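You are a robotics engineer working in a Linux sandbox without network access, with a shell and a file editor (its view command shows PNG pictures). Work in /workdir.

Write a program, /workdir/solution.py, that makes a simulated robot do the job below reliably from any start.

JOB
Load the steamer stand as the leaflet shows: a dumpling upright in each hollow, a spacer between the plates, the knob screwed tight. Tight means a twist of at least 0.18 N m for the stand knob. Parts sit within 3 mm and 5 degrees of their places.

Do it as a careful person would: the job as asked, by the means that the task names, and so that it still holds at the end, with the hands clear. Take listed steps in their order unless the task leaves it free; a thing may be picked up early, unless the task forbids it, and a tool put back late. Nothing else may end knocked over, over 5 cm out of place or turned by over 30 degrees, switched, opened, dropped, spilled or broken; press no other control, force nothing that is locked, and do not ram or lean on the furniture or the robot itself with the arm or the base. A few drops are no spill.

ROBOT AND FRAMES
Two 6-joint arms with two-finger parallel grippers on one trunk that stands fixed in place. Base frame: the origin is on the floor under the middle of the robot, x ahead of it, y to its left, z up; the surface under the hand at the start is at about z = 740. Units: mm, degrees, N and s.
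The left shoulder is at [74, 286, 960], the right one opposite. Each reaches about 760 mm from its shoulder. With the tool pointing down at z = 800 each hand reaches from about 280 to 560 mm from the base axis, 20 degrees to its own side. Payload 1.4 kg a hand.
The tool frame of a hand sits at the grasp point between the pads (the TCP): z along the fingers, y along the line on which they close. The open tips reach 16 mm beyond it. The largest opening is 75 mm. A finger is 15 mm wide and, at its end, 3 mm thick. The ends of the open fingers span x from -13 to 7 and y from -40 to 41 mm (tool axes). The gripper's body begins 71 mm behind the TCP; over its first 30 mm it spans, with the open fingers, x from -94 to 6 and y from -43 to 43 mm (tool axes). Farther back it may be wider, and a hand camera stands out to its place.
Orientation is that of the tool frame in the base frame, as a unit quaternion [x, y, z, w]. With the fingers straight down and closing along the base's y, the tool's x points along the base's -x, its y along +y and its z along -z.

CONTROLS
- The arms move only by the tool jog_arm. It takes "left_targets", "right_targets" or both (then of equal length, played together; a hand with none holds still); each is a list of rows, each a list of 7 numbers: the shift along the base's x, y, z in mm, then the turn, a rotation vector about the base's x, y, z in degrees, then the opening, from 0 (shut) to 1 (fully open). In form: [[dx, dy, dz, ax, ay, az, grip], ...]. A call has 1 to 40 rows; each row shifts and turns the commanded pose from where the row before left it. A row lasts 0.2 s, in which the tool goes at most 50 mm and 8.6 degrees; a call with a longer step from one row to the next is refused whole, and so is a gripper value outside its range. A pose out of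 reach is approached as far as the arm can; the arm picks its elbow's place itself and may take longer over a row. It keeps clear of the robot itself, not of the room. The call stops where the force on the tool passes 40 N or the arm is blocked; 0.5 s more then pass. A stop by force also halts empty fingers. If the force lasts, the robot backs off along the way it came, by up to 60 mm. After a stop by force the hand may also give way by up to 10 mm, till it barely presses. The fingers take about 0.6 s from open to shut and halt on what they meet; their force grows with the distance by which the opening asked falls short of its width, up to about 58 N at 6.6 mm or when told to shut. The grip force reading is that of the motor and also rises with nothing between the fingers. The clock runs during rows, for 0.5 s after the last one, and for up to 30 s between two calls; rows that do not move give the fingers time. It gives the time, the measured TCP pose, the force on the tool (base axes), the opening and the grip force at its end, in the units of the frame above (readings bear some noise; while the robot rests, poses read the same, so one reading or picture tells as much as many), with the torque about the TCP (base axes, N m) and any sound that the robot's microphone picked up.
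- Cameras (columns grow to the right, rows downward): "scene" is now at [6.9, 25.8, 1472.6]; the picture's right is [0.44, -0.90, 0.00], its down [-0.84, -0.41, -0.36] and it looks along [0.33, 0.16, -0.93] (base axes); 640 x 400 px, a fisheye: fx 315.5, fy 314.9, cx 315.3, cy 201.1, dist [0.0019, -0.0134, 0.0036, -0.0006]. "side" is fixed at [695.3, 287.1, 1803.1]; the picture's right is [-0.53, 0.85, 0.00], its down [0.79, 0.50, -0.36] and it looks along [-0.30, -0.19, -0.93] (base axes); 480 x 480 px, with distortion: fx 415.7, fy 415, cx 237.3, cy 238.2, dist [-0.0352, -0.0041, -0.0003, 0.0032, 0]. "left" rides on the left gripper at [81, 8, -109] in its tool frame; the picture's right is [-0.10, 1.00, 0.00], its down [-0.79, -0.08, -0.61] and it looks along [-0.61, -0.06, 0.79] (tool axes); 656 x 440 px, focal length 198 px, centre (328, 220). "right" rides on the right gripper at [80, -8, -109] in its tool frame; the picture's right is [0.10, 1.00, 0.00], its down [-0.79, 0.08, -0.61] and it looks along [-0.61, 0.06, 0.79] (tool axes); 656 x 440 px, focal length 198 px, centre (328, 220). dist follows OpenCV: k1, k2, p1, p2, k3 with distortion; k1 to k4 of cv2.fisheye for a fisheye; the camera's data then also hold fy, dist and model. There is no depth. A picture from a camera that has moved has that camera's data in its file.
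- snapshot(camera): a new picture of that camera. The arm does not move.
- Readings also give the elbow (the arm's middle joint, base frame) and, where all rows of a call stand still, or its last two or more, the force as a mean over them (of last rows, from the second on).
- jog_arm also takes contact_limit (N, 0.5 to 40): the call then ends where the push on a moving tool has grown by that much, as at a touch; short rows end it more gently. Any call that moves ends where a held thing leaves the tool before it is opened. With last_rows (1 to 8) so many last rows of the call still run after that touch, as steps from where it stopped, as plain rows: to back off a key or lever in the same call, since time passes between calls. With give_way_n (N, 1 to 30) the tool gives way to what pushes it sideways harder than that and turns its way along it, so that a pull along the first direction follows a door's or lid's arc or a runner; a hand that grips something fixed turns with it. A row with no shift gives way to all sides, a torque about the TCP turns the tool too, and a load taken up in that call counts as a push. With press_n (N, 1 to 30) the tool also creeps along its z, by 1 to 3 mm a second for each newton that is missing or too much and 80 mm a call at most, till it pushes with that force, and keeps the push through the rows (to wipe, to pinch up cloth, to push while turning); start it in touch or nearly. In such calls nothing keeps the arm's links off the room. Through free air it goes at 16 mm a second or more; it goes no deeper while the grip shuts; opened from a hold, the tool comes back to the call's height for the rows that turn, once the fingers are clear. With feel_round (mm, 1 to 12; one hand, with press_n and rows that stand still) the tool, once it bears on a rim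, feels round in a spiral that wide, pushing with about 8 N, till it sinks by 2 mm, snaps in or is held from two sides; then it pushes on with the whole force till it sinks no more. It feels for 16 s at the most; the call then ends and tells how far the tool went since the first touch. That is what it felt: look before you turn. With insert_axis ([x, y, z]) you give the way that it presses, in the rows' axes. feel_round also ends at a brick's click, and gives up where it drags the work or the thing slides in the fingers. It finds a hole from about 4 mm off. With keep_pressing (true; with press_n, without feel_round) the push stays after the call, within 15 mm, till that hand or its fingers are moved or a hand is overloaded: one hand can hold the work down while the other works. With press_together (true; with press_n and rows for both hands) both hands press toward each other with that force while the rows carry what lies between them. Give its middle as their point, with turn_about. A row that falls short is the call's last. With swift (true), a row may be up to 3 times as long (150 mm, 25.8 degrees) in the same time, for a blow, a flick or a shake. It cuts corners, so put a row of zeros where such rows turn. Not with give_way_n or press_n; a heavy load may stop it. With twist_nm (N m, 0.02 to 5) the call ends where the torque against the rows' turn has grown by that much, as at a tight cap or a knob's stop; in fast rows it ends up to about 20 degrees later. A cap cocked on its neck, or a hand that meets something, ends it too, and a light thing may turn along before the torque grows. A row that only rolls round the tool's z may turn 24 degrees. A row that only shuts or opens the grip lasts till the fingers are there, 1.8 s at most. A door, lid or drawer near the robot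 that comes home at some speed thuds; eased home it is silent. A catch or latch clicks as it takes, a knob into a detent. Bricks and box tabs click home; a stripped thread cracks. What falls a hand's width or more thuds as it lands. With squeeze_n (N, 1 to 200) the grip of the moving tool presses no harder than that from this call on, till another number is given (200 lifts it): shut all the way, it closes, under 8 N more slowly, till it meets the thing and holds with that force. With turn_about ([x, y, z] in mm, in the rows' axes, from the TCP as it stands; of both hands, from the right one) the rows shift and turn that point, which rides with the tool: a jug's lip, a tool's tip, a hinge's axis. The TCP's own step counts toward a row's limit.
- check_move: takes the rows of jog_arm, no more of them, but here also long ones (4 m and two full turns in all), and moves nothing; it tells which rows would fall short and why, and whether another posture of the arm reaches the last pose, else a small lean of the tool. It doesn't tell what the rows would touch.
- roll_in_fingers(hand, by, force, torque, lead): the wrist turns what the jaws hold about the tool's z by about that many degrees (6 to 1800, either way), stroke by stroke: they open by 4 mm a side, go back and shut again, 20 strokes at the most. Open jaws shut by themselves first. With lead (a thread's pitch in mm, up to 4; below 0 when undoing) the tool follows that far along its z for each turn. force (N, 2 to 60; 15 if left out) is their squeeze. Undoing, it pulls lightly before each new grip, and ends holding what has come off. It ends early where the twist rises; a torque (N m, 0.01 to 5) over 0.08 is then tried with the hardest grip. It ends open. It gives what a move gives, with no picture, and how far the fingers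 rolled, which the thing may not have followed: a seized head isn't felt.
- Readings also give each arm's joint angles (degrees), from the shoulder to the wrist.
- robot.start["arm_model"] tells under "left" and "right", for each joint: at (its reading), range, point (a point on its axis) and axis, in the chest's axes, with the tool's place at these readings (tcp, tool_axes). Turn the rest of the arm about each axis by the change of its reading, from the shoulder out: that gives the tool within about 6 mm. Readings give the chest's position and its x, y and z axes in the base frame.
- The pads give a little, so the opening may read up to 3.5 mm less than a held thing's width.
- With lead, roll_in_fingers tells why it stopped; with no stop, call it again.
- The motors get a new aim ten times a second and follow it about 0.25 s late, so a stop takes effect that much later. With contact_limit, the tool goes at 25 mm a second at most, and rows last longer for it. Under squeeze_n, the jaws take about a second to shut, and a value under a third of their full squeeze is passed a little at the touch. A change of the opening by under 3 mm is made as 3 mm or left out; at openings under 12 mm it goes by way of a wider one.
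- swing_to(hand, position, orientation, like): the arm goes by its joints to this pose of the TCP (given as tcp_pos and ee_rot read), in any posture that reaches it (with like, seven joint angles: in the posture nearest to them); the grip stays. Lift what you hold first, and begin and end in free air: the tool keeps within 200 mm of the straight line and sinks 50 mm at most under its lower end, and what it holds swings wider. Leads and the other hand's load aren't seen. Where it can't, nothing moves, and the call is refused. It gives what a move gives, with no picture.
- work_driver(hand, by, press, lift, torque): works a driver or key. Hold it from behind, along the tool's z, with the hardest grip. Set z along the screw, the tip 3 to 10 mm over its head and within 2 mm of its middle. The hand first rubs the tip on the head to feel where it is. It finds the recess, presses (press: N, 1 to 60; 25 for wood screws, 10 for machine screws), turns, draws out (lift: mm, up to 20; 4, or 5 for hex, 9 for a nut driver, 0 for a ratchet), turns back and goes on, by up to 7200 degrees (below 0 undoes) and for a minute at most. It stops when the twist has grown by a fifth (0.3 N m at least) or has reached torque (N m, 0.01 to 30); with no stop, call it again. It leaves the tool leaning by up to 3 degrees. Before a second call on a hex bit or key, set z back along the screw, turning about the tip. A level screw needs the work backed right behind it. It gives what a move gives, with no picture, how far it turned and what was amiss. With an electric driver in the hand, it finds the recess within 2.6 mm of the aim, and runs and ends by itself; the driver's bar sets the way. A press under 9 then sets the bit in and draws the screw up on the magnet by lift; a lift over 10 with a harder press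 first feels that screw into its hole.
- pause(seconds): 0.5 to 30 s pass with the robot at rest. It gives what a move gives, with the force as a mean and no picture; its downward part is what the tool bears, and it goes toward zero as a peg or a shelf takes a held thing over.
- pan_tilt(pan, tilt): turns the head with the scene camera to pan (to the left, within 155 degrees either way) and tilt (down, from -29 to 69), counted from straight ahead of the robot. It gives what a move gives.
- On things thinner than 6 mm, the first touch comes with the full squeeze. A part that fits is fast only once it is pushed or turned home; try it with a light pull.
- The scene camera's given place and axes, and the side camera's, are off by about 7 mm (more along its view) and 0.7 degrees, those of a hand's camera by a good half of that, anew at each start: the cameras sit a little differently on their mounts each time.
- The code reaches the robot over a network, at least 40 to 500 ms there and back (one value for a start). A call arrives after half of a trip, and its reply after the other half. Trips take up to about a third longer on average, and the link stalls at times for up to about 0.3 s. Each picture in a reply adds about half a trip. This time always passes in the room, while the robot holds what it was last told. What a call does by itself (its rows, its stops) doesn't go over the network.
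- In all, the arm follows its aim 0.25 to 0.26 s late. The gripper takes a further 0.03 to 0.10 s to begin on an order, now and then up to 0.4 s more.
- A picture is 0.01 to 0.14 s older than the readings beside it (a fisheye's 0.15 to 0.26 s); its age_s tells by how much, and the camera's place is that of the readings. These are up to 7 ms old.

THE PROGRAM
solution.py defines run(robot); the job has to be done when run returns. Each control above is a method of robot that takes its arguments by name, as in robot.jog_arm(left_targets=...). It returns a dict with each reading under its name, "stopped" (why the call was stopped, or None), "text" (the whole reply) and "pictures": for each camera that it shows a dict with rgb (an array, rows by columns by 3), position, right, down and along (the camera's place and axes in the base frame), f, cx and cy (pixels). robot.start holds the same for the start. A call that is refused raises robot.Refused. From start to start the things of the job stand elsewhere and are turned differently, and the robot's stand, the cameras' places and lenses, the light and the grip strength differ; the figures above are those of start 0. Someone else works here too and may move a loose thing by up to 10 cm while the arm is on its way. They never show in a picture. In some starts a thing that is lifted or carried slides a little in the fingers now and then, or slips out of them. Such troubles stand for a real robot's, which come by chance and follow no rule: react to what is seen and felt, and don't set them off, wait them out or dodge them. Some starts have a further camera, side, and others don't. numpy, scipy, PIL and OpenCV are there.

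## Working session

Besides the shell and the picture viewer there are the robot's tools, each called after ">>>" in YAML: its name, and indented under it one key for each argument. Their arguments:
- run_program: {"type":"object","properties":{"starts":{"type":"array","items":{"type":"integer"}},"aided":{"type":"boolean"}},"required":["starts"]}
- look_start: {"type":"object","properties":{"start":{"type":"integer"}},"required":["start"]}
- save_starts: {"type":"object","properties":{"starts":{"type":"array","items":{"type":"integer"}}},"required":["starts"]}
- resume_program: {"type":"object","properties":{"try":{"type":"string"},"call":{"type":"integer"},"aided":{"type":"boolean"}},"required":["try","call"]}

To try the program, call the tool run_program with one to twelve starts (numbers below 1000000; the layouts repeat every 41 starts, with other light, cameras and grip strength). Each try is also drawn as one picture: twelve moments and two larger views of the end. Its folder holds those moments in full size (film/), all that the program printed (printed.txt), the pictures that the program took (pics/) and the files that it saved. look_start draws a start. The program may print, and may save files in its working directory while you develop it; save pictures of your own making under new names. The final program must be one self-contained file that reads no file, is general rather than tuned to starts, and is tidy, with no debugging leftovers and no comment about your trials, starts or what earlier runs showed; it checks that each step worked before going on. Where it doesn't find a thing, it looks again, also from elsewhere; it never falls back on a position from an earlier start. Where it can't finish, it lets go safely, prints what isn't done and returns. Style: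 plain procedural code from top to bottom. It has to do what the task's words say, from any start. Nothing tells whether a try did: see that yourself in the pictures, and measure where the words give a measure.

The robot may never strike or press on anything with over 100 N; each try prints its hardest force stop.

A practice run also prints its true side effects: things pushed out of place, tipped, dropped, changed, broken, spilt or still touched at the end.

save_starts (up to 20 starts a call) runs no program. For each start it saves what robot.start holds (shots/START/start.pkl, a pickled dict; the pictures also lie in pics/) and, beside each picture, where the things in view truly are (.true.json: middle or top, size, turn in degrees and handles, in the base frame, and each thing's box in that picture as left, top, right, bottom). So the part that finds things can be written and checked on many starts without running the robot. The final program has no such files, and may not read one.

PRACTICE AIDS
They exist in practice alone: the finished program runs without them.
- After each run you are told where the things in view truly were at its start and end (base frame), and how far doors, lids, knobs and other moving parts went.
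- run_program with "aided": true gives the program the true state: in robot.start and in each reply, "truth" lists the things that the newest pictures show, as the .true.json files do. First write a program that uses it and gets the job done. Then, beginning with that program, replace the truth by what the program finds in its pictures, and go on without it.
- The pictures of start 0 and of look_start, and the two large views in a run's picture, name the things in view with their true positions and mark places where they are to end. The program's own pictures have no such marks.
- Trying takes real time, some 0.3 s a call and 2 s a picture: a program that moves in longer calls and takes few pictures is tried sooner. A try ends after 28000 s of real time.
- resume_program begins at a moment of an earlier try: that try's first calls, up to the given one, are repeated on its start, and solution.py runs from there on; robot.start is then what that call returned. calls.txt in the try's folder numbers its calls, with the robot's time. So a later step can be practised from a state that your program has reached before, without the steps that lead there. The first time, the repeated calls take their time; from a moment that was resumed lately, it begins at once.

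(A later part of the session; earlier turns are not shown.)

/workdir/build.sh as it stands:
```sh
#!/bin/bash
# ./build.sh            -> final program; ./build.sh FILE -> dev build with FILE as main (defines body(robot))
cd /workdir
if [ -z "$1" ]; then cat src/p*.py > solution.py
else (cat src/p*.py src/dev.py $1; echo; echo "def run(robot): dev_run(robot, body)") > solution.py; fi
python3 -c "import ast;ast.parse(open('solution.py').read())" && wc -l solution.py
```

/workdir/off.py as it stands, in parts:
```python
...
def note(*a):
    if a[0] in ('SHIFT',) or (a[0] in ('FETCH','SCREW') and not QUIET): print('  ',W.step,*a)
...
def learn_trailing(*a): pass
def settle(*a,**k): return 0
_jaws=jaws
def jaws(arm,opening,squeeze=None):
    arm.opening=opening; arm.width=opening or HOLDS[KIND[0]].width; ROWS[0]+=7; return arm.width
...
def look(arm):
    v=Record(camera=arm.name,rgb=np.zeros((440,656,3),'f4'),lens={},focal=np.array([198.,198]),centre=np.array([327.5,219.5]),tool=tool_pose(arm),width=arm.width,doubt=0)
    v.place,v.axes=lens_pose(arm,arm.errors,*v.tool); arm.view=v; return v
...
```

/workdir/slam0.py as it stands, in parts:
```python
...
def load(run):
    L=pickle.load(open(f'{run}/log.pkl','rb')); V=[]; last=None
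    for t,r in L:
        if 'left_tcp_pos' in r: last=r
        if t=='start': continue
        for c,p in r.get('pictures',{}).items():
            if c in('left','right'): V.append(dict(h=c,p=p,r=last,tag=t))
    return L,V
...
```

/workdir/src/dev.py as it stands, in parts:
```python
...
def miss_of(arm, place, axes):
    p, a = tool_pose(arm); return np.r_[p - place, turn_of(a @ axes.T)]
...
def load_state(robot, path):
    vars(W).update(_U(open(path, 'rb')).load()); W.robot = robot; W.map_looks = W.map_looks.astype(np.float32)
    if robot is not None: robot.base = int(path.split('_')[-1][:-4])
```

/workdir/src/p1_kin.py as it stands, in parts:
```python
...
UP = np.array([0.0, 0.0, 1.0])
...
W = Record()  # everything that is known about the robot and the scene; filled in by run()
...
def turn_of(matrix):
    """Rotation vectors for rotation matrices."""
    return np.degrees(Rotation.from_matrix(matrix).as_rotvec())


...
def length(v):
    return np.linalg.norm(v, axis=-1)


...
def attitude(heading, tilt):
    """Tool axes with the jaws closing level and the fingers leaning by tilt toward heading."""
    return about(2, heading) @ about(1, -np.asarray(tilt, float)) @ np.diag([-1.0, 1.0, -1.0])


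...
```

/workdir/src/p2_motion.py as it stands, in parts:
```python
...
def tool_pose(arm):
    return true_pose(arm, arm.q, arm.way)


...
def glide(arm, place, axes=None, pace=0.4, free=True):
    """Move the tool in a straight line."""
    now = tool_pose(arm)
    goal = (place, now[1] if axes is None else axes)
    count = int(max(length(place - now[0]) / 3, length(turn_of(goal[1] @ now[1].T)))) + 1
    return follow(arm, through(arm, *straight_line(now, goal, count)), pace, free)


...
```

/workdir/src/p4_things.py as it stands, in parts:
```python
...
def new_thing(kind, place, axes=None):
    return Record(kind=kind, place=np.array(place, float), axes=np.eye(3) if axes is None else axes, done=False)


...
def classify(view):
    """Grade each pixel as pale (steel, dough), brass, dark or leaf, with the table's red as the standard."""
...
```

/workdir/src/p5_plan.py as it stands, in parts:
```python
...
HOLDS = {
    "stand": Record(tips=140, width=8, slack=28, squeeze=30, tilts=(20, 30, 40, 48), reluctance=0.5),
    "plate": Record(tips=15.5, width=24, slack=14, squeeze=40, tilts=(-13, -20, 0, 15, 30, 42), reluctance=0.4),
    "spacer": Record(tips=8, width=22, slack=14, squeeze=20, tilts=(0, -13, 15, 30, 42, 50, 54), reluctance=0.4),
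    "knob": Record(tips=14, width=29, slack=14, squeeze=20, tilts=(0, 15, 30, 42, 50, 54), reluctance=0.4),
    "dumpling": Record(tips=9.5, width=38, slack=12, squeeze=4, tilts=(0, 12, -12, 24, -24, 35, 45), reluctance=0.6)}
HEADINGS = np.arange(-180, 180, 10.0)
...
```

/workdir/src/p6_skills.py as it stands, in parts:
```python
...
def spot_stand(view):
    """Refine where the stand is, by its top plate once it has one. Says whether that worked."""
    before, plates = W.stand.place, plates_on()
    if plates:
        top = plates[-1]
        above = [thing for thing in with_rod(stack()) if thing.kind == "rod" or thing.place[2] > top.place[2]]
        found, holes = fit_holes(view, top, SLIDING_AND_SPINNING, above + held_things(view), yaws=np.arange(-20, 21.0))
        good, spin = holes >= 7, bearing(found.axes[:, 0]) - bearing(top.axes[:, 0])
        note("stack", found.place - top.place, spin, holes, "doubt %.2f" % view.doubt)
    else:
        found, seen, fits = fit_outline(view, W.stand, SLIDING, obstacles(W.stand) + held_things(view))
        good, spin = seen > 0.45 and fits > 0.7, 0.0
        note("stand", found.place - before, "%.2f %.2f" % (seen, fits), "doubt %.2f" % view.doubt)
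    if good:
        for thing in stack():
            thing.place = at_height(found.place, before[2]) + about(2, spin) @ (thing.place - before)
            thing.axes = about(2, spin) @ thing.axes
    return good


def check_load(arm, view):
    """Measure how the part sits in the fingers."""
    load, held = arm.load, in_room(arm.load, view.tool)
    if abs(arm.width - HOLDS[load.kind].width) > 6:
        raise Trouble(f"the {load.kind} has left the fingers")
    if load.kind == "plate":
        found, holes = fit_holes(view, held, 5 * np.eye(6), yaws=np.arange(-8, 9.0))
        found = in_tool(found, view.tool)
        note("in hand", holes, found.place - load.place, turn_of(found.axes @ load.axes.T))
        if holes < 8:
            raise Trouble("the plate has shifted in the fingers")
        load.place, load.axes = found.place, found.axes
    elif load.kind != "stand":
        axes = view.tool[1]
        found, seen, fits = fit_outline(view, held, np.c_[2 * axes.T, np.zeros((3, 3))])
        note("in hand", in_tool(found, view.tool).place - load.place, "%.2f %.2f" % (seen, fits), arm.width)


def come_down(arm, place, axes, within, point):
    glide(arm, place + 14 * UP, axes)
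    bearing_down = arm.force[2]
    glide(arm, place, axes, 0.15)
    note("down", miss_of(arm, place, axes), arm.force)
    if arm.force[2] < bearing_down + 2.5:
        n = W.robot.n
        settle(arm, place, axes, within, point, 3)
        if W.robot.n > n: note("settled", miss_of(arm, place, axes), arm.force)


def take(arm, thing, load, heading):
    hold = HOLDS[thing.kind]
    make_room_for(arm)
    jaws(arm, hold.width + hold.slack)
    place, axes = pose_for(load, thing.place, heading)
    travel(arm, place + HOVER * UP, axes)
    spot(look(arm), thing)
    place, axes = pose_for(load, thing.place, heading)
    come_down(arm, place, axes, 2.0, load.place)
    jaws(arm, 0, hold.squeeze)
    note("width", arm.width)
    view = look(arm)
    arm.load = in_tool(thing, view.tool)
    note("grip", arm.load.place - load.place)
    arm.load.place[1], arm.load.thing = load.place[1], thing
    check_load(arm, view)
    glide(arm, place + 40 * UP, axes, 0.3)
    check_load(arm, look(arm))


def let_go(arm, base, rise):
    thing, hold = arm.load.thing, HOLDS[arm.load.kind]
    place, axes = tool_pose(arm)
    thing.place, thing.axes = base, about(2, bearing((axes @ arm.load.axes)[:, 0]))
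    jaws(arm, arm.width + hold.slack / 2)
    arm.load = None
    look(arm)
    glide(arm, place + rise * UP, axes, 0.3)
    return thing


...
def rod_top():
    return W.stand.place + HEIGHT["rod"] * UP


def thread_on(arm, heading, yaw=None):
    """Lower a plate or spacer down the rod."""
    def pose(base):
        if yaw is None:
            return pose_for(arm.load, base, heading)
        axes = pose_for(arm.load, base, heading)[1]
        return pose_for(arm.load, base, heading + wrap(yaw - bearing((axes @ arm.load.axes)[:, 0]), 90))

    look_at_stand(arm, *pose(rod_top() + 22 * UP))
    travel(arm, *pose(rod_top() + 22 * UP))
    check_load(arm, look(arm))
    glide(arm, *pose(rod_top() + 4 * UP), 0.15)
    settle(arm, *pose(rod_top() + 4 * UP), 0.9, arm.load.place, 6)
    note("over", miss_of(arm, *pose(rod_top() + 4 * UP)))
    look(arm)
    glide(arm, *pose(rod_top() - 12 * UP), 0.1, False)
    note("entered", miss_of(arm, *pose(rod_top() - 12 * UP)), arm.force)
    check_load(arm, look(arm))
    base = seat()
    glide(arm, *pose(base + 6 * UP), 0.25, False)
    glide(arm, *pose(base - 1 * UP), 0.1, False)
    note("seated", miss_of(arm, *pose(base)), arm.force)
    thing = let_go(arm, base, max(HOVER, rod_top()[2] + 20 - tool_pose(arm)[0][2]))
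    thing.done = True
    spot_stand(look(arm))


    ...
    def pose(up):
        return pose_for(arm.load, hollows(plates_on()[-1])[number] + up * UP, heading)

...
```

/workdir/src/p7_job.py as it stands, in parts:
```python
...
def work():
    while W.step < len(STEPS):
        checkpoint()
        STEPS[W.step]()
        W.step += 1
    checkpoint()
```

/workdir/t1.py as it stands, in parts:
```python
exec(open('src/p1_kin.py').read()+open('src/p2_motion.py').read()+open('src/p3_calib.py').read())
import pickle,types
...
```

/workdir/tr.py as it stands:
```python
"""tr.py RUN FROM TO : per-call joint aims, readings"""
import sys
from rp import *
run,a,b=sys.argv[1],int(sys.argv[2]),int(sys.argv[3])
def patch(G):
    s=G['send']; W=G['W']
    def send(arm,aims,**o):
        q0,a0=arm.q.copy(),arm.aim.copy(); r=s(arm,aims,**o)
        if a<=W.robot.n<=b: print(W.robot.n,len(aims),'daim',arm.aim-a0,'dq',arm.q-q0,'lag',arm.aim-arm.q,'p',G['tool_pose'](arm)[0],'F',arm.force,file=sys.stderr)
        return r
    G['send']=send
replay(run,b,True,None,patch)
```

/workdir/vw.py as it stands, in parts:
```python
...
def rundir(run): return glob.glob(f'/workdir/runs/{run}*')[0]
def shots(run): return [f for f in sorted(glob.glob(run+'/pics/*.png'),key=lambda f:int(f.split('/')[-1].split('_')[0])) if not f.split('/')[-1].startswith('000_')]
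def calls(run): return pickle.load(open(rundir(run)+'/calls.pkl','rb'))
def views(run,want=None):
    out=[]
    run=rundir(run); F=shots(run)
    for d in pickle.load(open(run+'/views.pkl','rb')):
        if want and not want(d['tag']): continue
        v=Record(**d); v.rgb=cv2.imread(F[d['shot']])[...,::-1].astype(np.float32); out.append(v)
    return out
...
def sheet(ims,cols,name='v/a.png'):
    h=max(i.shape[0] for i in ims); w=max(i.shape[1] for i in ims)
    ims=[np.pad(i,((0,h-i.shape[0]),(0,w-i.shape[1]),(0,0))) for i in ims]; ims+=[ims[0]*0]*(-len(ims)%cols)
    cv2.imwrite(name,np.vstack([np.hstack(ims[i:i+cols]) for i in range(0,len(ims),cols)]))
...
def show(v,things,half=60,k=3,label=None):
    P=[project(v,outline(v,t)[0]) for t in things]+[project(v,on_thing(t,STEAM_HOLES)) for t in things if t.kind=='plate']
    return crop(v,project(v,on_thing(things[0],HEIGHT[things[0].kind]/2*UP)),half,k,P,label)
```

>>> resume_program:
  try: "013_start0"
  call: 43
  aided: true

```text
start 0: the program ran to its end; ended at 220 s after 59 calls; force stops 0; side effects: steam dumpling is still touched; picture: runs/015_start0/film.png
truly, at the start (base frame, mm): steamer stand middle [475.0, 20.0, 824.0], turned 41.0 degrees; steamer plate middle [346.0, 215.0, 754.0], turned -90.0 degrees; rice dumpling middle [315.0, -153.0, 764.0], turned -86.0 degrees; rice dumpling middle [319.0, -221.0, 764.0], turned -49.0 degrees; rice dumpling middle [324.0, -288.0, 764.0], turned -12.0 degrees; rice dumpling middle [328.0, -356.0, 764.0], turned 25.0 degrees; brass spacer middle [636.0, -52.0, 752.0], turned -112.0 degrees; steamer plate middle [382.0, 470.0, 754.0], turned -95.0 degrees; rice dumpling middle [382.0, -148.0, 764.0], turned -49.0 degrees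; rice dumpling middle [387.0, -216.0, 764.0], turned -12.0 degrees; rice dumpling middle [392.0, -284.0, 764.0], turned 25.0 degrees; rice dumpling middle [396.0, -352.0, 764.0], turned 62.0 degrees; brass spacer middle [605.0, -131.0, 752.0], turned -62.0 degrees; steamer plate middle [518.0, 315.0, 754.0], turned -50.0 degrees; rice dumpling middle [450.0, -144.0, 764.0], turned -12.0 degrees; rice dumpling middle [455.0, -211.0, 764.0], turned 25.0 degrees
truly, at the end (base frame, mm): steamer stand middle [315.0, 27.0, 824.0], turned 51.0 degrees; steamer plate middle [315.0, 27.0, 776.0], turned -46.0 degrees; rice dumpling middle [315.0, -153.0, 764.0], turned -86.0 degrees; rice dumpling middle [319.0, -221.0, 764.0], turned -49.0 degrees; rice dumpling middle [324.0, -288.0, 764.0], turned -12.0 degrees; rice dumpling middle [328.0, -356.0, 764.0], turned 25.0 degrees; brass spacer middle [636.0, -52.0, 752.0], turned -112.0 degrees; steamer plate middle [382.0, 470.0, 754.0], turned -95.0 degrees; rice dumpling middle [381.0, -148.0, 764.0], turned -50.0 degrees; rice dumpling middle [387.0, -216.0, 764.0], turned -12.0 degrees; rice dumpling middle [392.0, -284.0, 764.0], turned 25.0 degrees; rice dumpling middle [396.0, -352.0, 764.0], turned 62.0 degrees; brass spacer middle [605.0, -131.0, 752.0], turned -62.0 degrees; steamer plate middle [518.0, 315.0, 754.0], turned -50.0 degrees; rice dumpling middle [450.0, -144.0, 764.0], turned -12.0 degrees; rice dumpling middle [455.0, -211.0, 764.0], turned 25.0 degrees
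02 -1.33 -0.11  0.12 -0.23 -0.22] [-0.7 -0.9 -1.2]
[8 128s] width 7.1
[9 128s] grip [10.65  1.31  3.36]
[15 137s] down [-0.87 -0.27 -0.48 -0.03  0.08  0.01] [-1.5 -0.7 -1.7]
[19 141s] spot stand [315.99  31.44 740.  ] [-2.01 -0.56  0.  ] 0.76 0.97 doubt 0.21
[19 141s] == step 1
[19 141s] FETCH plate [344.99 217.87 740.  ] left tilt -20 26.372513844845756 70.0 cost 11.7
[23 154s] spot plate [346.16 218.88 740.  ] [1.17 1.01 0.  ] 0.80 0.98 doubt 0.12
[25 158s] down [ 1.12 -0.27  1.14 -0.09 -0.38  0.08] [-0.6 -0.3  0.6]
[27 160s] width 21.8
[28 160s] grip [0.24 0.99 0.87]
[28 160s] in hand 18 [-0.16  0.17 -0.23] [ 0.7  -0.   -2.09]
[30 163s] in hand 18 [0.   0.03 0.02] [ 0.02  0.01 -0.  ]
[32 168s] in hand 18 [-0.36 -0.24 -0.57] [ 0.01  0.04 -0.01]
[32 168s] stand [ 0.36 -1.87  0.  ] 0.90 0.68 doubt 0.35
[34 171s] in hand 18 [-0.02  0.07  0.1 ] [-0.01 -0.08 -0.01]
[34 171s] stand [-0.55 -1.58  0.  ] 0.57 0.89 doubt 0.31
[36 174s] in hand 18 [-0.04 -0.04 -0.11] [0.01 0.01 0.  ]
[41 180s] over [ 0.32 -0.01  0.65 -0.54  0.11 -0.16]
[43 183s] entered [-0.64  0.4   0.09 -0.2   0.35  0.29] [ 0.2  0.9 -0.5]
[44 183s] in hand 18 [-0.04  0.01 -0.11] [ 0.05 -0.05 -0.01]
[46 190s] seated [-0.06  0.42  0.68 -0.1   0.18  0.22] [0.8 0.4 0.3]
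[50 196s] stack [0.07 0.67 0.29] 0.1710363410301028 23 doubt 0.20
[50 196s] == step 2
[50 196s] FETCH dumpling [ 383.58 -144.73  744.  ] right tilt 0 80.0 40.0 cost 8.7
[54 213s] spot dumpling [ 383.48 -144.29  744.  ] [-0.1   0.43  0.  ] 1.00 0.97 doubt 0.19
[56 217s] down [-0.62 -1.28  1.08  0.11 -0.03 -0.15] [0.  0.  0.8]
[58 220s] width 31.6
[59 220s] grip [-1.48 -0.58  0.  ]
Traceback (most recent call last):
  File "solution.py", line 1559, in dev_run
    try: body(Proxy(robot))
         ~~~~^^^^^^^^^^^^^^
  File "solution.py", line 1589, in body
    load_state(robot,STATE); work()
                             ~~~~^^
  File "solution.py", line 1519, in work
    STEPS[W.step]()
    ~~~~~~~~~~~~~^^
  File "solution.py", line 1501, in add_dumpling
    plan = fetch("dumpling", ways_to_put("dumpling", bases[number], HOVER))
  File "solution.py", line 1465, in fetch
    take(plan.arm, plan.thing, plan.load, plan.pick)
    ~~~~^^^^^^^^^^^^^^^^^^^^^^^^^^^^^^^^^^^^^^^^^^^^
  File "solution.py", line 1277, in take
    check_load(arm, view)
    ~~~~~~~~~~^^^^^^^^^^^
  File "solution.py", line 1237, in check_load
    raise Trouble(f"the {load.kind} has left the fingers")
<run_path>.Trouble: the dumpling has left the fingers

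real 55 cpu 15
```

```bash
cd /workdir && head -8 runs/015_start0/printed.txt; python3 -c "
from vw import *
V={v.call:v for v in views('015')}
print([(v.tag,v.call) for v in V.values()])
for v in V.values(): classify(v)
st=new_thing('stand',[315.99,31.44,740]); s0=new_thing('stand',[475.97,24.23,740])
d=new_thing('dumpling',[383.48,-144.29,744])
sheet([show(V[9],[s0],110,2),show(V[19],[st],110,2),show(V[32],[st],55,4),show(V[34],[st],55,4),show(V[54],[d],55,4),show(V[59],[d],55,4)],3)
"
```

```text
[0 0s] == step 0
[0 0s] SHIFT stand [474.21  23.39 740.  ] -> [318.  32. 740.] right tilt 20 40.0 50.0 cost 14.4
[3 120s] spot stand [475.43  23.97 740.  ] [1.22 0.58 0.  ] 1.00 0.99 doubt 0.20
[5 124s] down [-0.68 -2.05 -1.61 -0.1   0.05 -0.22] [1.3 1.2 0.7]
[6 125s] settled [ 0.02 -1.33 -0.11  0.12 -0.23 -0.22] [-0.7 -0.9 -1.2]
[8 128s] width 7.1
[9 128s] grip [10.65  1.31  3.36]
[15 137s] down [-0.87 -0.27 -0.48 -0.03  0.08  0.01] [-1.5 -0.7 -1.7]
[('take', 3), ('take', 9), ('take', 11), ('put_down', 13), ('let_go', 17), ('put_down', 19), ('take', 23), ('take', 28), ('take', 30), ('look_at_stand', 32), ('look_at_stand', 34), ('thread_on', 36), ('thread_on', 42), ('thread_on', 44), ('let_go', 48), ('thread_on', 50), ('take', 54), ('take', 59)]
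```

View /workdir/v/a.png

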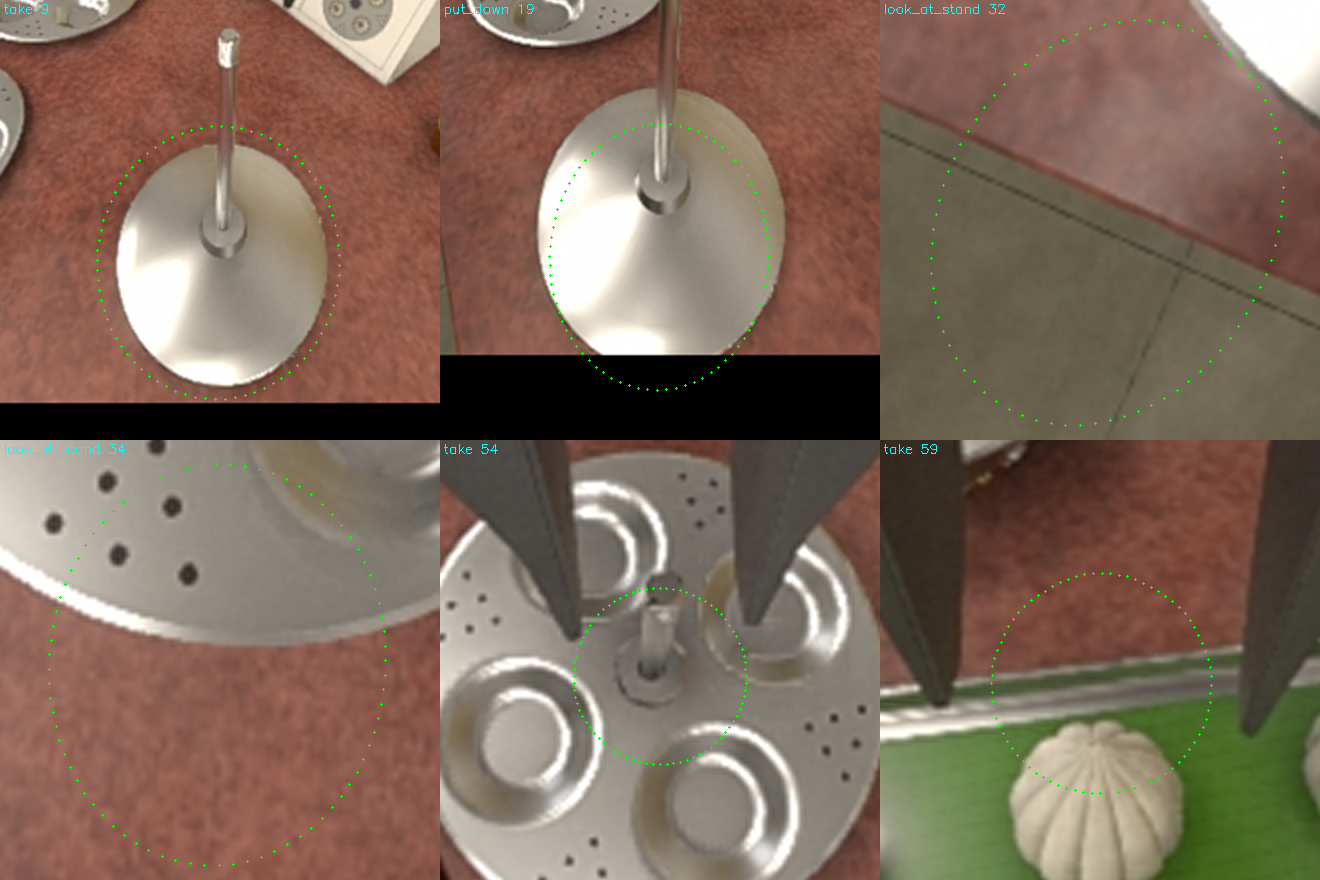

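```bash
cd /workdir && ls runs/015_start0/pics | grep png | tr '\n' ' '; ls runs/015_start0; head -3 runs/015_start0/calls.txt; tail -2 runs/015_start0/calls.txt
```

```text
058_scene.png 062_right.png 069_right.png 071_right.png 073_right.png 078_right.png 081_right.png 086_left.png 092_left.png 094_left.png 097_left.png 099_left.png 101_left.png 108_left.png 110_left.png 115_left.png 117_left.png 122_right.png 128_right.png calls.pkl
calls.txt
film
film.png
pics
printed.txt
solution.py
state_00_43.pkl
state_01_62.pkl
state_02_93.pkl
views.pkl
1 8.4 s jog_arm
2 14.0 s jog_arm
3 18.0 s jog_arm
101 219.8 s jog_arm
102 219.9 s snapshot
```

```bash
cd /workdir && python3 - <<'E'
p=open('vw.py').read()
p=p.replace("""def shots(run): return [f for f in sorted(glob.glob(run+'/pics/*.png'),key=lambda f:int(f.split('/')[-1].split('_')[0])) if not f.split('/')[-1].startswith('000_')]""",
"""def shots(run):
    num=lambda f:int(f.split('/')[-1].split('_')[0]); F=sorted(glob.glob(run+'/pics/*.png'),key=num)
    n=sum(len(r.get('pictures') or {}) for k,_,r in pickle.load(open(run+'/calls.pkl','rb'))[1:] if r!='refused')
    return F[len(F)-n:]""")
open('vw.py','w').write(p)
p=open('rp.py').read()
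p=p.replace("""key=lambda f:int(f.split('/')[-1].split('_')[0])) if not f.split('/')[-1].startswith('000_')]""","""key=lambda f:int(f.split('/')[-1].split('_')[0]))]
        s.F=s.F[len(s.F)-sum(len(r.get('pictures') or {}) for k,_,r in s.C[1:] if r!='refused'):]""")
open('rp.py','w').write(p)
E
python3 -c "
from vw import *
V={v.call:v for v in views('015')}
for v in V.values(): classify(v)
st=new_thing('stand',[315.99,31.44,740]); s0=new_thing('stand',[475.43,23.97,740])
d=new_thing('dumpling',[383.48,-144.29,744])
sheet([show(V[9],[s0],110,2),show(V[19],[st],110,2),show(V[32],[st],55,4),show(V[34],[st],55,4),show(V[54],[d],55,4),show(V[59],[d],55,4)],3)
for c in (3,9,11): print(V[c].tool[0],turn_of(V[c].tool[1]@attitude(40,20).T))
"; python3 tr.py 015 4 11
```

```text
[473.02  20.54 942.13] [ 0.09  0.07 -0.16]
[477.98  25.37 904.37] [ 0.81 -1.37 -0.01]
[473.9   23.27 939.81] [ 0.38 -0.37  0.14]4 6 daim [ 0.09 -4.65 10.98 -9.67  1.52  0.68] dq [ 0.09 -1.61  9.15 -7.96  0.3   0.11] lag [ 0.53 -1.62  0.86 -0.98  0.72 -0.09] p [474.74  22.05 913.8 ] F [2.5 2.6 0.2]
5 6 daim [ 0.02  0.84  3.77 -3.46  0.07 -0.24] dq [ 0.06 -0.5   4.94 -4.13  0.17  0.06] lag [ 0.49 -0.28 -0.31 -0.31  0.61 -0.39] p [473.59  20.94 895.82] F [1.3 1.2 0.7]
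6 1 daim [ 0.15  0.   -1.01  0.    0.    0.  ] dq [ 0.02 -0.15 -0.01 -0.19  0.01  0.02] lag [ 0.62 -0.12 -1.3  -0.12  0.6  -0.41] p [474.29  21.66 897.32] F [-0.7 -0.9 -1.2]
7 2 daim [0. 0. 0. 0. 0. 0.] dq [ 0.11 -0.05 -1.11 -0.03  0.15 -0.13] lag [ 0.51 -0.07 -0.19 -0.09  0.45 -0.28] p [477.51  24.88 903.39] F [-1.8 -1.9  0.4]
8 1 daim [0. 0. 0. 0. 0. 0.] dq [ 0.01 -0.03  0.05 -0.02  0.    0.01] lag [ 0.51 -0.05 -0.24 -0.06  0.45 -0.29] p [477.41  24.88 903.39] F [-1.1 -1.5  0. ]
10 8 daim [ -0.99   3.17 -13.87  11.72  -1.63  -0.4 ] dq [ -0.42   2.03 -11.91  10.96  -0.6   -0.12] lag [-0.07  1.1  -2.2   0.7  -0.58 -0.57] p [474.45  23.6  941.03] F [-3.1 -2.2 -3.2]
```

View /workdir/v/a.png

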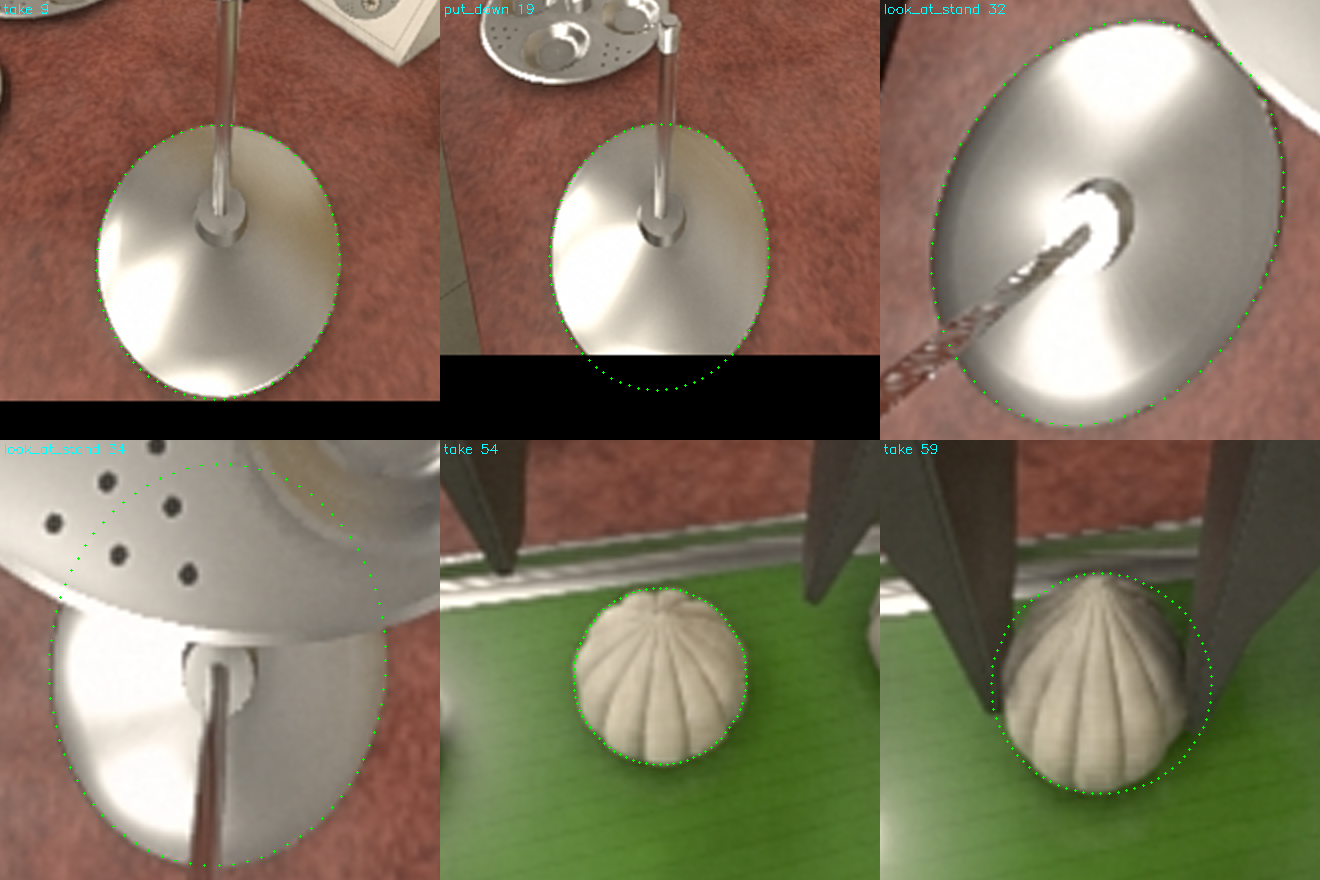

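```bash
cd /workdir
python3 - <<'E'
p=open('src/p2_motion.py').read()
a=p.index("def settle("); b=p.index("def jaws(")
p=p[:a]+'''def come_down(arm, place, axes, within, point):
    """Lower a point of the tool to where a pose puts it. The joints stick and slip, so a miss is mended by a fresh approach."""
    lead = np.zeros(3)
    for attempt in range(5):
        glide(arm, place + lead + 14 * UP, axes)
        before = arm.force[2]
        glide(arm, place + lead, axes, 0.15)
        now, now_axes = tool_pose(arm)
        miss = place + axes @ point - now - now_axes @ point
        note("down", miss, "%.1f" % (arm.force[2] - before))
        if length(miss) < within + 0.2 * attempt:
            break
        lead += 0.7 * miss
    return miss


'''+p[b:]
open('src/p2_motion.py','w').write(p)
p=open('src/p6_skills.py').read()
a=p.index("def come_down"); b=p.index("def take(")
p=p[:a]+p[b:]
p=p.replace('''    glide(arm, *pose(rod_top() + 4 * UP), 0.15)
    settle(arm, *pose(rod_top() + 4 * UP), 0.9, arm.load.place, 6)
    note("over", miss_of(arm, *pose(rod_top() + 4 * UP)))
    look(arm)
''','''    come_down(arm, *pose(rod_top() + 4 * UP), 1.2, arm.load.place)
''')
p=p.replace("good, spin = seen > 0.45 and fits > 0.7, 0.0","good, spin = seen > 0.45 and fits > 0.55, 0.0\n        found = found if length(found.place - before) > 2.5 else W.stand")
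p=p.replace("if abs(arm.width - HOLDS[load.kind].width) > 6:","if not -10 < arm.width - HOLDS[load.kind].width < 4:")
p=p.replace("jaws(arm, arm.width + hold.slack / 2)","jaws(arm, hold.width + hold.slack / 2)")
open('src/p6_skills.py','w').write(p)
p=open('src/p5_plan.py').read()
p=p.replace("slack=12, squeeze=4","slack=12, squeeze=3")
open('src/p5_plan.py','w').write(p)
E
sed -i 's/^def settle.*$/def come_down(arm,place,axes,*a): glide(arm,place+14*UP,axes); glide(arm,place,axes,.15); return np.zeros(3)/' off.py
cat > ex4.py <<'E'
STATE='/workdir/runs/015_start0/state_02_93.pkl'
def body(robot):
    load_state(robot,STATE); work()
E
./build.sh ex4.py
```

```text
1566 solution.py
```

>>> resume_program:
  try: "015_start0"
  call: 93
  aided: true

```text
start 0: the program ran to its end; ended at 882 s after 368 calls; force stops 0; side effects: none; picture: runs/016_start0/film.png
truly, at the start (base frame, mm): steamer stand middle [475.0, 20.0, 824.0], turned 41.0 degrees; steamer plate middle [346.0, 215.0, 754.0], turned -90.0 degrees; rice dumpling middle [315.0, -153.0, 764.0], turned -86.0 degrees; rice dumpling middle [319.0, -221.0, 764.0], turned -49.0 degrees; rice dumpling middle [324.0, -288.0, 764.0], turned -12.0 degrees; rice dumpling middle [328.0, -356.0, 764.0], turned 25.0 degrees; brass spacer middle [636.0, -52.0, 752.0], turned -112.0 degrees; steamer plate middle [382.0, 470.0, 754.0], turned -95.0 degrees; rice dumpling middle [382.0, -148.0, 764.0], turned -49.0 degrees; rice dumpling middle [387.0, -216.0, 764.0], turned -12.0 degrees; rice dumpling middle [392.0, -284.0, 764.0], turned 25.0 degrees; rice dumpling middle [396.0, -352.0, 764.0], turned 62.0 degrees; brass spacer middle [605.0, -131.0, 752.0], turned -62.0 degrees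; steamer plate middle [518.0, 315.0, 754.0], turned -50.0 degrees; rice dumpling middle [450.0, -144.0, 764.0], turned -12.0 degrees; rice dumpling middle [455.0, -211.0, 764.0], turned 25.0 degrees
truly, at the end (base frame, mm): steamer stand middle [316.0, 33.0, 824.0], turned 52.0 degrees; steamer plate middle [315.0, 33.0, 776.0], turned -36.0 degrees; rice dumpling middle [325.0, -15.0, 837.0], turned -98.0 degrees; rice dumpling middle [267.0, 25.0, 785.0], turned 55.0 degrees; rice dumpling middle [365.0, 46.0, 837.0], turned 35.0 degrees; rice dumpling middle [269.0, 15.0, 889.0], turned 22.0 degrees; brass spacer middle [315.0, 33.0, 854.0], turned -81.0 degrees; steamer plate middle [315.0, 34.0, 880.0], turned -111.0 degrees; rice dumpling middle [308.0, 84.0, 785.0], turned -80.0 degrees; rice dumpling middle [323.0, -18.0, 785.0], turned -51.0 degrees; rice dumpling middle [305.0, 85.0, 837.0], turned 97.0 degrees; rice dumpling middle [362.0, 54.0, 889.0], turned 52.0 degrees; brass spacer middle [315.0, 33.0, 802.0], turned -30.0 degrees; steamer plate middle [315.0, 34.0, 828.0], turned -122.0 degrees; rice dumpling middle [297.0, 80.0, 889.0], turned 87.0 degrees; rice dumpling middle [366.0, 39.0, 785.0], turned 70.0 degrees
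1.19  0.88 -0.11]
[290 749s] in hand [-3.21  1.24  4.84] 0.51 0.87 30.9
[292 752s] in hand [-2.53  0.9   4.87] 0.53 0.77 30.9
[294 757s] in hand [1.03 0.46 1.15] 0.54 0.23 30.9
[294 757s] stack [ 0.13 -0.1   0.16] 0.032420679050268575 16 doubt 0.24
[296 761s] down [1.53 1.08 2.25] 2.7
[298 764s] down [-0.44 -0.77 -0.55] 1.3
[303 769s] stack [-0.5  -0.48  0.16] -0.07209306165280438 17 doubt 0.23
[303 769s] == step 15
[303 769s] FETCH dumpling [ 452.22 -140.13  744.  ] right tilt 12 -30.0 60.0 cost 10.7
[306 778s] spot dumpling [ 452.02 -139.85  744.  ] [-0.21  0.28  0.  ] 1.00 0.85 doubt 0.14
[308 782s] down [-1.14 -0.36  0.01] 0.1
[310 784s] width 32.0
[311 784s] grip [-0.65  0.21 -2.6 ]
[311 784s] in hand [-1.88  0.8   1.69] 0.50 0.73 32.0
[313 787s] in hand [-1.65  1.64  3.31] 0.53 0.85 32.0
[315 794s] in hand [0.91 0.51 1.41] 0.53 0.26 32.0
[315 794s] stack [-0.11 -0.24  0.04] 0.01972619575125023 17 doubt 0.52
[317 798s] down [1.58 0.8  0.07] 0.2
[319 802s] down [-0.38 -0.55 -0.97] 0.5
[324 806s] stack [0.6  0.39 0.23] -3.216542752078457 8 doubt 0.31
[324 806s] == step 16
[324 806s] FETCH dumpling [ 329.69 -354.2   744.  ] right tilt 12 50.0 40.0 cost 10.4
[327 815s] spot dumpling [ 330.08 -352.69  744.  ] [0.39 1.5  0.  ] 1.00 1.00 doubt 0.14
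[329 820s] down [-1.22  0.57 -0.12] 0.5
[331 822s] width 31.3
[332 822s] grip [ 0.64 -0.54 -1.24]
[332 822s] in hand [-4.16  0.67  4.42] 0.54 0.95 31.3
[334 825s] in hand [-3.25  0.46  3.92] 0.54 0.88 31.3
[336 832s] in hand [-3.52 -0.55 -3.51] 0.47 0.17 31.3
[336 832s] stack [1.54 0.74 0.28] 1.374151443157345 7 doubt 0.31
[338 836s] down [ 2.09  1.12 -0.69] 1.5
[340 839s] down [ 0.92 -0.06 -0.7 ] 1.0
[345 844s] stack [-1.04 -0.67  0.22] 8.197307471345276 23 doubt 0.32
[345 844s] == step 17
[345 844s] FETCH dumpling [ 466.54 -344.78  744.  ] right tilt 0 -30.0 -20.0 cost 12.3
[348 852s] spot dumpling [ 465.96 -343.7   744.  ] [-0.57  1.08  0.  ] 1.00 1.00 doubt 0.11
[350 856s] down [-2.14  0.79  0.89] 0.4
[352 859s] down [ 0.28 -1.38  0.02] 1.8
[354 862s] width 31.6
[355 862s] grip [-1.56  0.38 -1.26]
[355 862s] in hand [-1.9   0.17  2.51] 0.51 0.90 31.6
[357 864s] in hand [-2.4   0.76  3.77] 0.51 0.83 31.6
[359 870s] in hand [0.47 0.5  1.2 ] 0.53 0.57 31.6
[359 870s] stack [ 0.   -0.02  0.19] -0.008768400781590913 18 doubt 0.16
[361 874s] down [ 1.12 -0.05 -1.75] 1.0
[363 877s] down [ 1.02  0.39 -1.23] 1.1
[368 882s] stack [-0.64  0.79  0.24] 4.275407094370582 19 doubt 0.16
[368 882s] == step 18
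real 414 cpu 115
```

View /workdir/runs/016_start0/film.png

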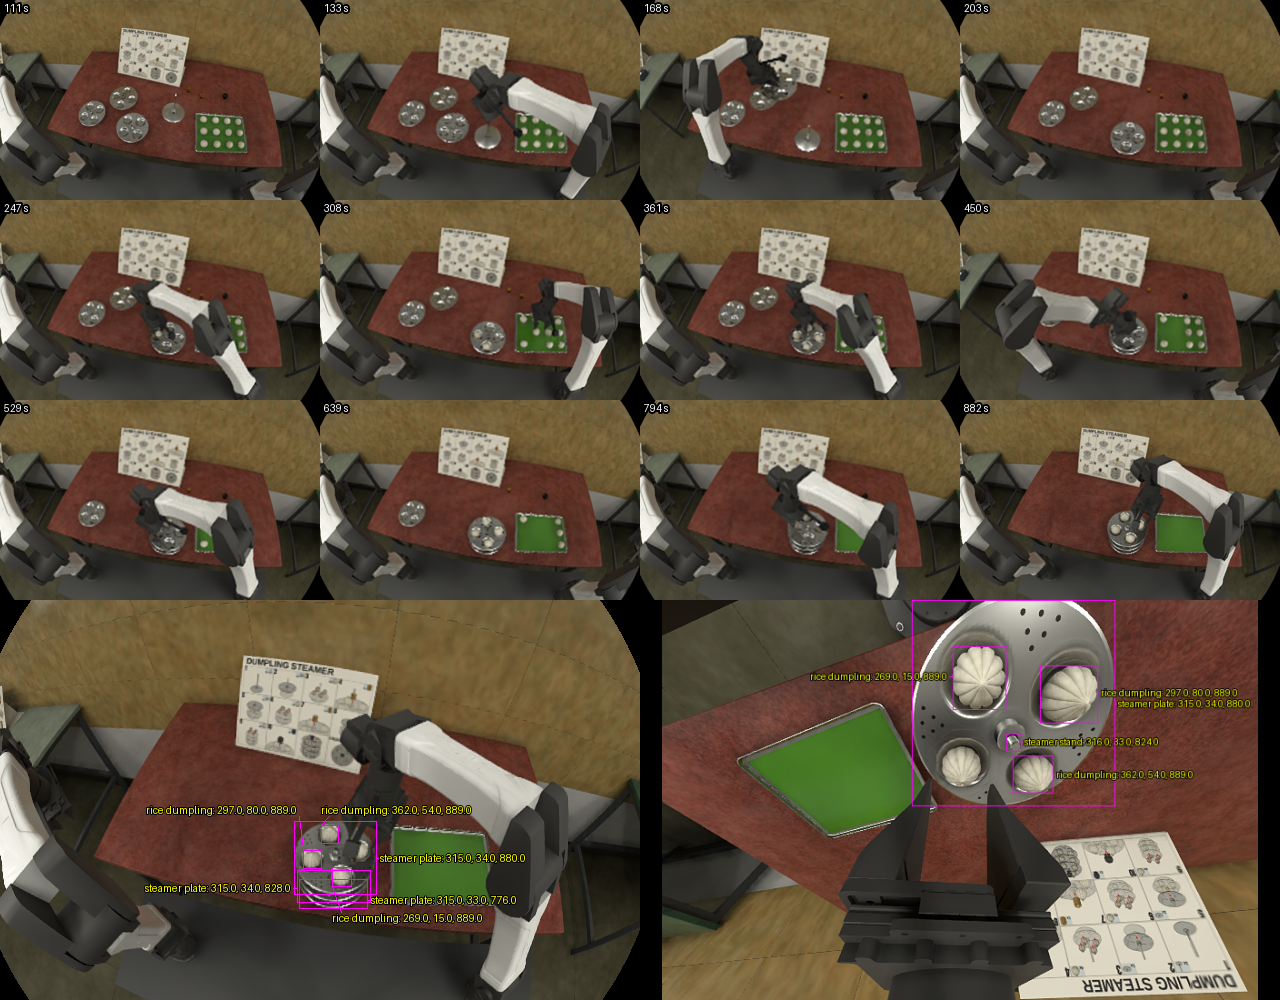

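```bash
cd /workdir && grep -v "in hand\|spot dump\|width\|== step" runs/016_start0/printed.txt | cut -c1-130 | head -110; ls runs/016_start0/*.pkl
```

```text
[0 0s] FETCH dumpling [ 383.58 -144.73  744.  ] right tilt 0 80.0 40.0 cost 8.7
[6 216s] down [3.01 2.1  0.66] -0.2
[8 220s] down [-1.55 -1.81  0.46] 1.3
[10 223s] down [1.08 1.43 1.22] 1.2
[13 226s] grip [-1.34 -1.28 -2.05]
[17 247s] stack [ 0.07 -0.06  0.21] 0.002605124203107323 18 doubt 0.18
[19 250s] down [3.59 1.9  0.36] 2.1
[21 254s] down [-0.62  0.56 -0.81] 3.0
[26 258s] stack [ 0.71 -0.73  0.24] -0.23230039897188703 16 doubt 0.15
[26 258s] FETCH dumpling [ 320.25 -217.67  744.  ] right tilt 0 20.0 120.0 cost 9.5
[31 270s] down [ 0.23  1.6  -1.  ] 0.5
[34 272s] grip [-3.05  1.49 -0.68]
[38 284s] stack [ 0.04 -0.09  0.16] 0.02521331833316509 18 doubt 0.35
[40 288s] down [2.09 2.1  0.07] 0.7
[42 291s] down [-0.22  0.72 -0.58] 2.4
[47 296s] stack [1.   0.64 0.21] 1.166777950387818 21 doubt 0.30
[47 296s] FETCH dumpling [ 388.11 -212.98  744.  ] right tilt 0 10.0 -40.0 cost 8.9
[53 313s] down [0.87 0.77 1.26] -0.3
[56 315s] grip [-1.56  0.47 -2.43]
[60 322s] stack [-0.13  0.05  0.15] -0.019354754762389348 18 doubt 0.14
[62 326s] down [ 2.24  1.91 -0.14] 2.3
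[64 329s] down [ 0.36 -0.01 -0.48] 2.4
[69 334s] stack [-0.23  2.21  0.24] 5.29668345435568 19 doubt 0.13
[69 334s] FETCH dumpling [ 456.82 -208.19  744.  ] right tilt 0 10.0 50.0 cost 8.0
[74 344s] down [0.14 1.74 1.02] -0.8
[76 347s] down [ 1.12 -0.29  0.99] 2.6
[79 350s] grip [-1.72 -1.29 -2.72]
[83 357s] stack [ 0.11 -0.03  0.2 ] 0.009598377877821918 18 doubt 0.18
[85 361s] down [ 0.15  1.56 -0.31] 0.6
[87 364s] down [0.75 0.67 0.71] 5.3
[92 368s] stack [-2.4   0.09  0.22] 3.648874868531962 18 doubt 0.18
[92 368s] FETCH spacer [ 607.42 -127.03  740.  ] right tilt 54 20.0 50.0 cost 15.8
[95 375s] spot spacer [ 606.86 -126.82  740.  ] [-0.56  0.21  0.  ] 1.00 1.00 doubt 0.31
[97 379s] down [-1.28  0.53  0.13] -0.5
[100 381s] grip [-0.12  1.01 -1.85]
[104 388s] stack [-0.04 -0.1   0.18] 0.009946852502650927 15 doubt 0.28
[108 394s] down [-1.04  0.37 -1.37] -0.7
[110 397s] down [-0.59  0.04 -0.67] 2.5
[111 399s] entered [ 1.03  0.25  0.37  0.13 -0.05 -0.1 ] [ 0.1 -0.3  0.3]
[114 406s] seated [ 0.74  0.66  0.43  0.19 -0.06 -0.03] [ 0.7 -0.2  0.3]
[118 411s] stack [-0.05  0.09  0.05] -0.03731054955055413 3 doubt 0.28
[118 411s] FETCH plate [517.68 318.72 740.  ] left tilt 42 -3.9222371722002265 -40.0 cost 10.8
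[122 425s] spot plate [518.01 319.46 740.  ] [0.32 0.74 0.  ] 0.72 1.00 doubt 0.18
[124 428s] down [ 0.55 -0.84  0.96] -0.3
[127 431s] grip [-1.03 -0.86 -0.67]
[131 437s] stack [ 0.22  0.2  -0.04] 0.0695495737305265 16 doubt 0.63
[135 444s] down [ 0.04 -0.09  0.17] 0.3
[136 446s] entered [ 0.06 -0.01 -0.12  0.17 -0.01  0.25] [-0.2  0.4 -0.6]
[139 451s] seated [ 0.42 -0.6   0.26  0.   -0.2  -0.18] [-0.1  0.6  1.3]
[143 456s] stack [ 0.49 -0.63  0.09] 0.16865338116059547 20 doubt 0.58
[143 456s] FETCH dumpling [ 324.88 -286.17  744.  ] right tilt 12 0.0 40.0 cost 8.5
[149 475s] down [0.11 0.7  0.66] -0.5
[152 478s] grip [-1.46  0.75 -1.14]
[156 486s] stack [-0.13 -0.15  0.17] -0.00790880430012919 16 doubt 0.18
[158 490s] down [0.78 0.1  0.09] 1.1
[163 495s] stack [-0.76  0.75  0.25] 3.9663841257613868 15 doubt 0.17
[163 495s] FETCH dumpling [ 393.13 -281.33  744.  ] right tilt 12 0.0 70.0 cost 8.7
[168 506s] down [-0.04  1.47 -0.26] -0.1
[171 509s] grip [-1.79  1.42 -1.51]
[175 524s] stack [-0.05  0.1   0.25] -0.014442061971571718 14 doubt 0.32
[177 528s] down [ 2.17  0.3  -0.84] 1.3
[179 531s] down [-0.71  0.7  -0.54] 2.4
[184 536s] stack [ 1.34 -0.77  0.32] -6.754304420163166 12 doubt 0.30
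[184 536s] FETCH dumpling [ 461.7 -276.7  744. ] right tilt 0 0.0 140.0 cost 9.0
[189 550s] down [-0.93 -0.02  1.17] 0.7
[192 553s] grip [-1.28 -0.62 -2.41]
[197 568s] stack [-0.48 -0.56 -0.26] -0.31036002962190423 13 doubt 0.32
[199 572s] down [ 1.55  2.38 -0.14] 2.2
[201 575s] down [-0.27  0.24 -0.32] 3.5
[206 580s] stack [2.02 1.51 0.22] -0.006856049564540001 15 doubt 0.30
[206 580s] FETCH dumpling [ 315.74 -149.65  744.  ] left tilt 12 -40.0 -60.0 cost 10.4
[213 608s] down [ 0.44  0.38 -0.03] 0.6
[216 611s] grip [-1.41  0.66 -1.71]
[220 618s] stack [-0.06  0.19  0.16] 0.014825690432239469 15 doubt 0.35
[222 622s] down [ 1.19 -0.38 -0.95] 1.5
[224 625s] down [-1.04 -0.83 -0.53] 2.4
[229 630s] stack [-1.32  3.97  0.2 ] 7.084390154895296 17 doubt 0.29
[229 630s] FETCH spacer [639.59 -48.4  740.  ] right tilt 42 20.0 50.0 cost 10.8
[233 647s] spot spacer [638.32 -47.79 740.  ] [-1.27  0.61  0.  ] 1.00 1.00 doubt 0.16
[235 651s] down [0.74 0.93 1.64] -0.3
[237 654s] down [-0.83 -1.45 -0.77] 2.2
[240 657s] grip [ 2.14 -1.15 -0.26]
[244 664s] stack [ 0.01 -0.32  0.24] 0.006638442162021363 18 doubt 0.41
[248 671s] down [ 0.57  0.97 -0.14] 0.4
[249 674s] entered [-0.3  -0.52  0.42  0.24 -0.04  0.11] [ 0.  -0.4  0.4]
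[252 678s] seated [-0.16 -0.03  0.84  0.57 -0.34  0.02] [0.  0.4 1.3]
[256 682s] stack [-0.13 -0.06  0.32] 0.00988513043359518 13 doubt 0.32
[256 682s] FETCH plate [380.15 472.6  740.  ] left tilt 15 -8.148692305154583 -40.0 cost 10.4
[260 696s] spot plate [381.12 474.11 740.  ] [0.96 1.52 0.  ] 0.91 0.96 doubt 0.14
[262 700s] down [-0.22  0.16  0.63] 1.0
[265 702s] grip [ 0.34 -0.58 -0.74]
[269 708s] stack [0.22 0.24 0.26] 0.031911118518671344 18 doubt 0.32
[273 716s] down [-0.56 -0.47 -0.7 ] 0.6
[274 718s] entered [-0.52 -0.18 -0.03 -0.14 -0.03 -0.12] [0.1 0.1 0. ]
[277 722s] seated [-0.12 -0.8   0.15  0.12  0.08  0.07] [0.8 0.9 3. ]
[281 726s] stack [-0.28 -0.15  0.2 ] -0.048416302231444774 24 doubt 0.22
[281 726s] FETCH dumpling [ 398.19 -350.1   744.  ] right tilt 12 70.0 50.0 cost 9.4
[287 746s] down [-1.14  1.15  0.15] 1.8
[290 749s] grip [-1.19  0.88 -0.11]
[294 757s] stack [ 0.13 -0.1   0.16] 0.032420679050268575 16 doubt 0.24
[296 761s] down [1.53 1.08 2.25] 2.7
[298 764s] down [-0.44 -0.77 -0.55] 1.3
[303 769s] stack [-0.5  -0.48  0.16] -0.07209306165280438 17 doubt 0.23
[303 769s] FETCH dumpling [ 452.22 -140.13  744.  ] right tilt 12 -30.0 60.0 cost 10.7
[308 782s] down [-1.14 -0.36  0.01] 0.1
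[311 784s] grip [-0.65  0.21 -2.6 ]
[315 794s] stack [-0.11 -0.24  0.04] 0.01972619575125023 17 doubt 0.52
[317 798s] down [1.58 0.8  0.07] 0.2
[319 802s] down [-0.38 -0.55 -0.97] 0.5
[324 806s] stack [0.6  0.39 0.23] -3.216542752078457 8 doubt 0.31
runs/016_start0/calls.pkl
runs/016_start0/state_02_93.pkl
runs/016_start0/state_03_119.pkl
runs/016_start0/state_04_140.pkl
runs/016_start0/state_05_162.pkl
runs/016_start0/state_06_185.pkl
runs/016_start0/state_07_211.pkl
runs/016_start0/state_08_236.pkl
runs/016_start0/state_09_256.pkl
runs/016_start0/state_10_277.pkl
runs/016_start0/state_11_299.pkl
runs/016_start0/state_12_322.pkl
runs/016_start0/state_13_349.pkl
runs/016_start0/state_14_374.pkl
runs/016_start0/state_15_396.pkl
runs/016_start0/state_16_417.pkl
runs/016_start0/state_17_438.pkl
runs/016_start0/state_18_461.pkl
runs/016_start0/views.pkl
```

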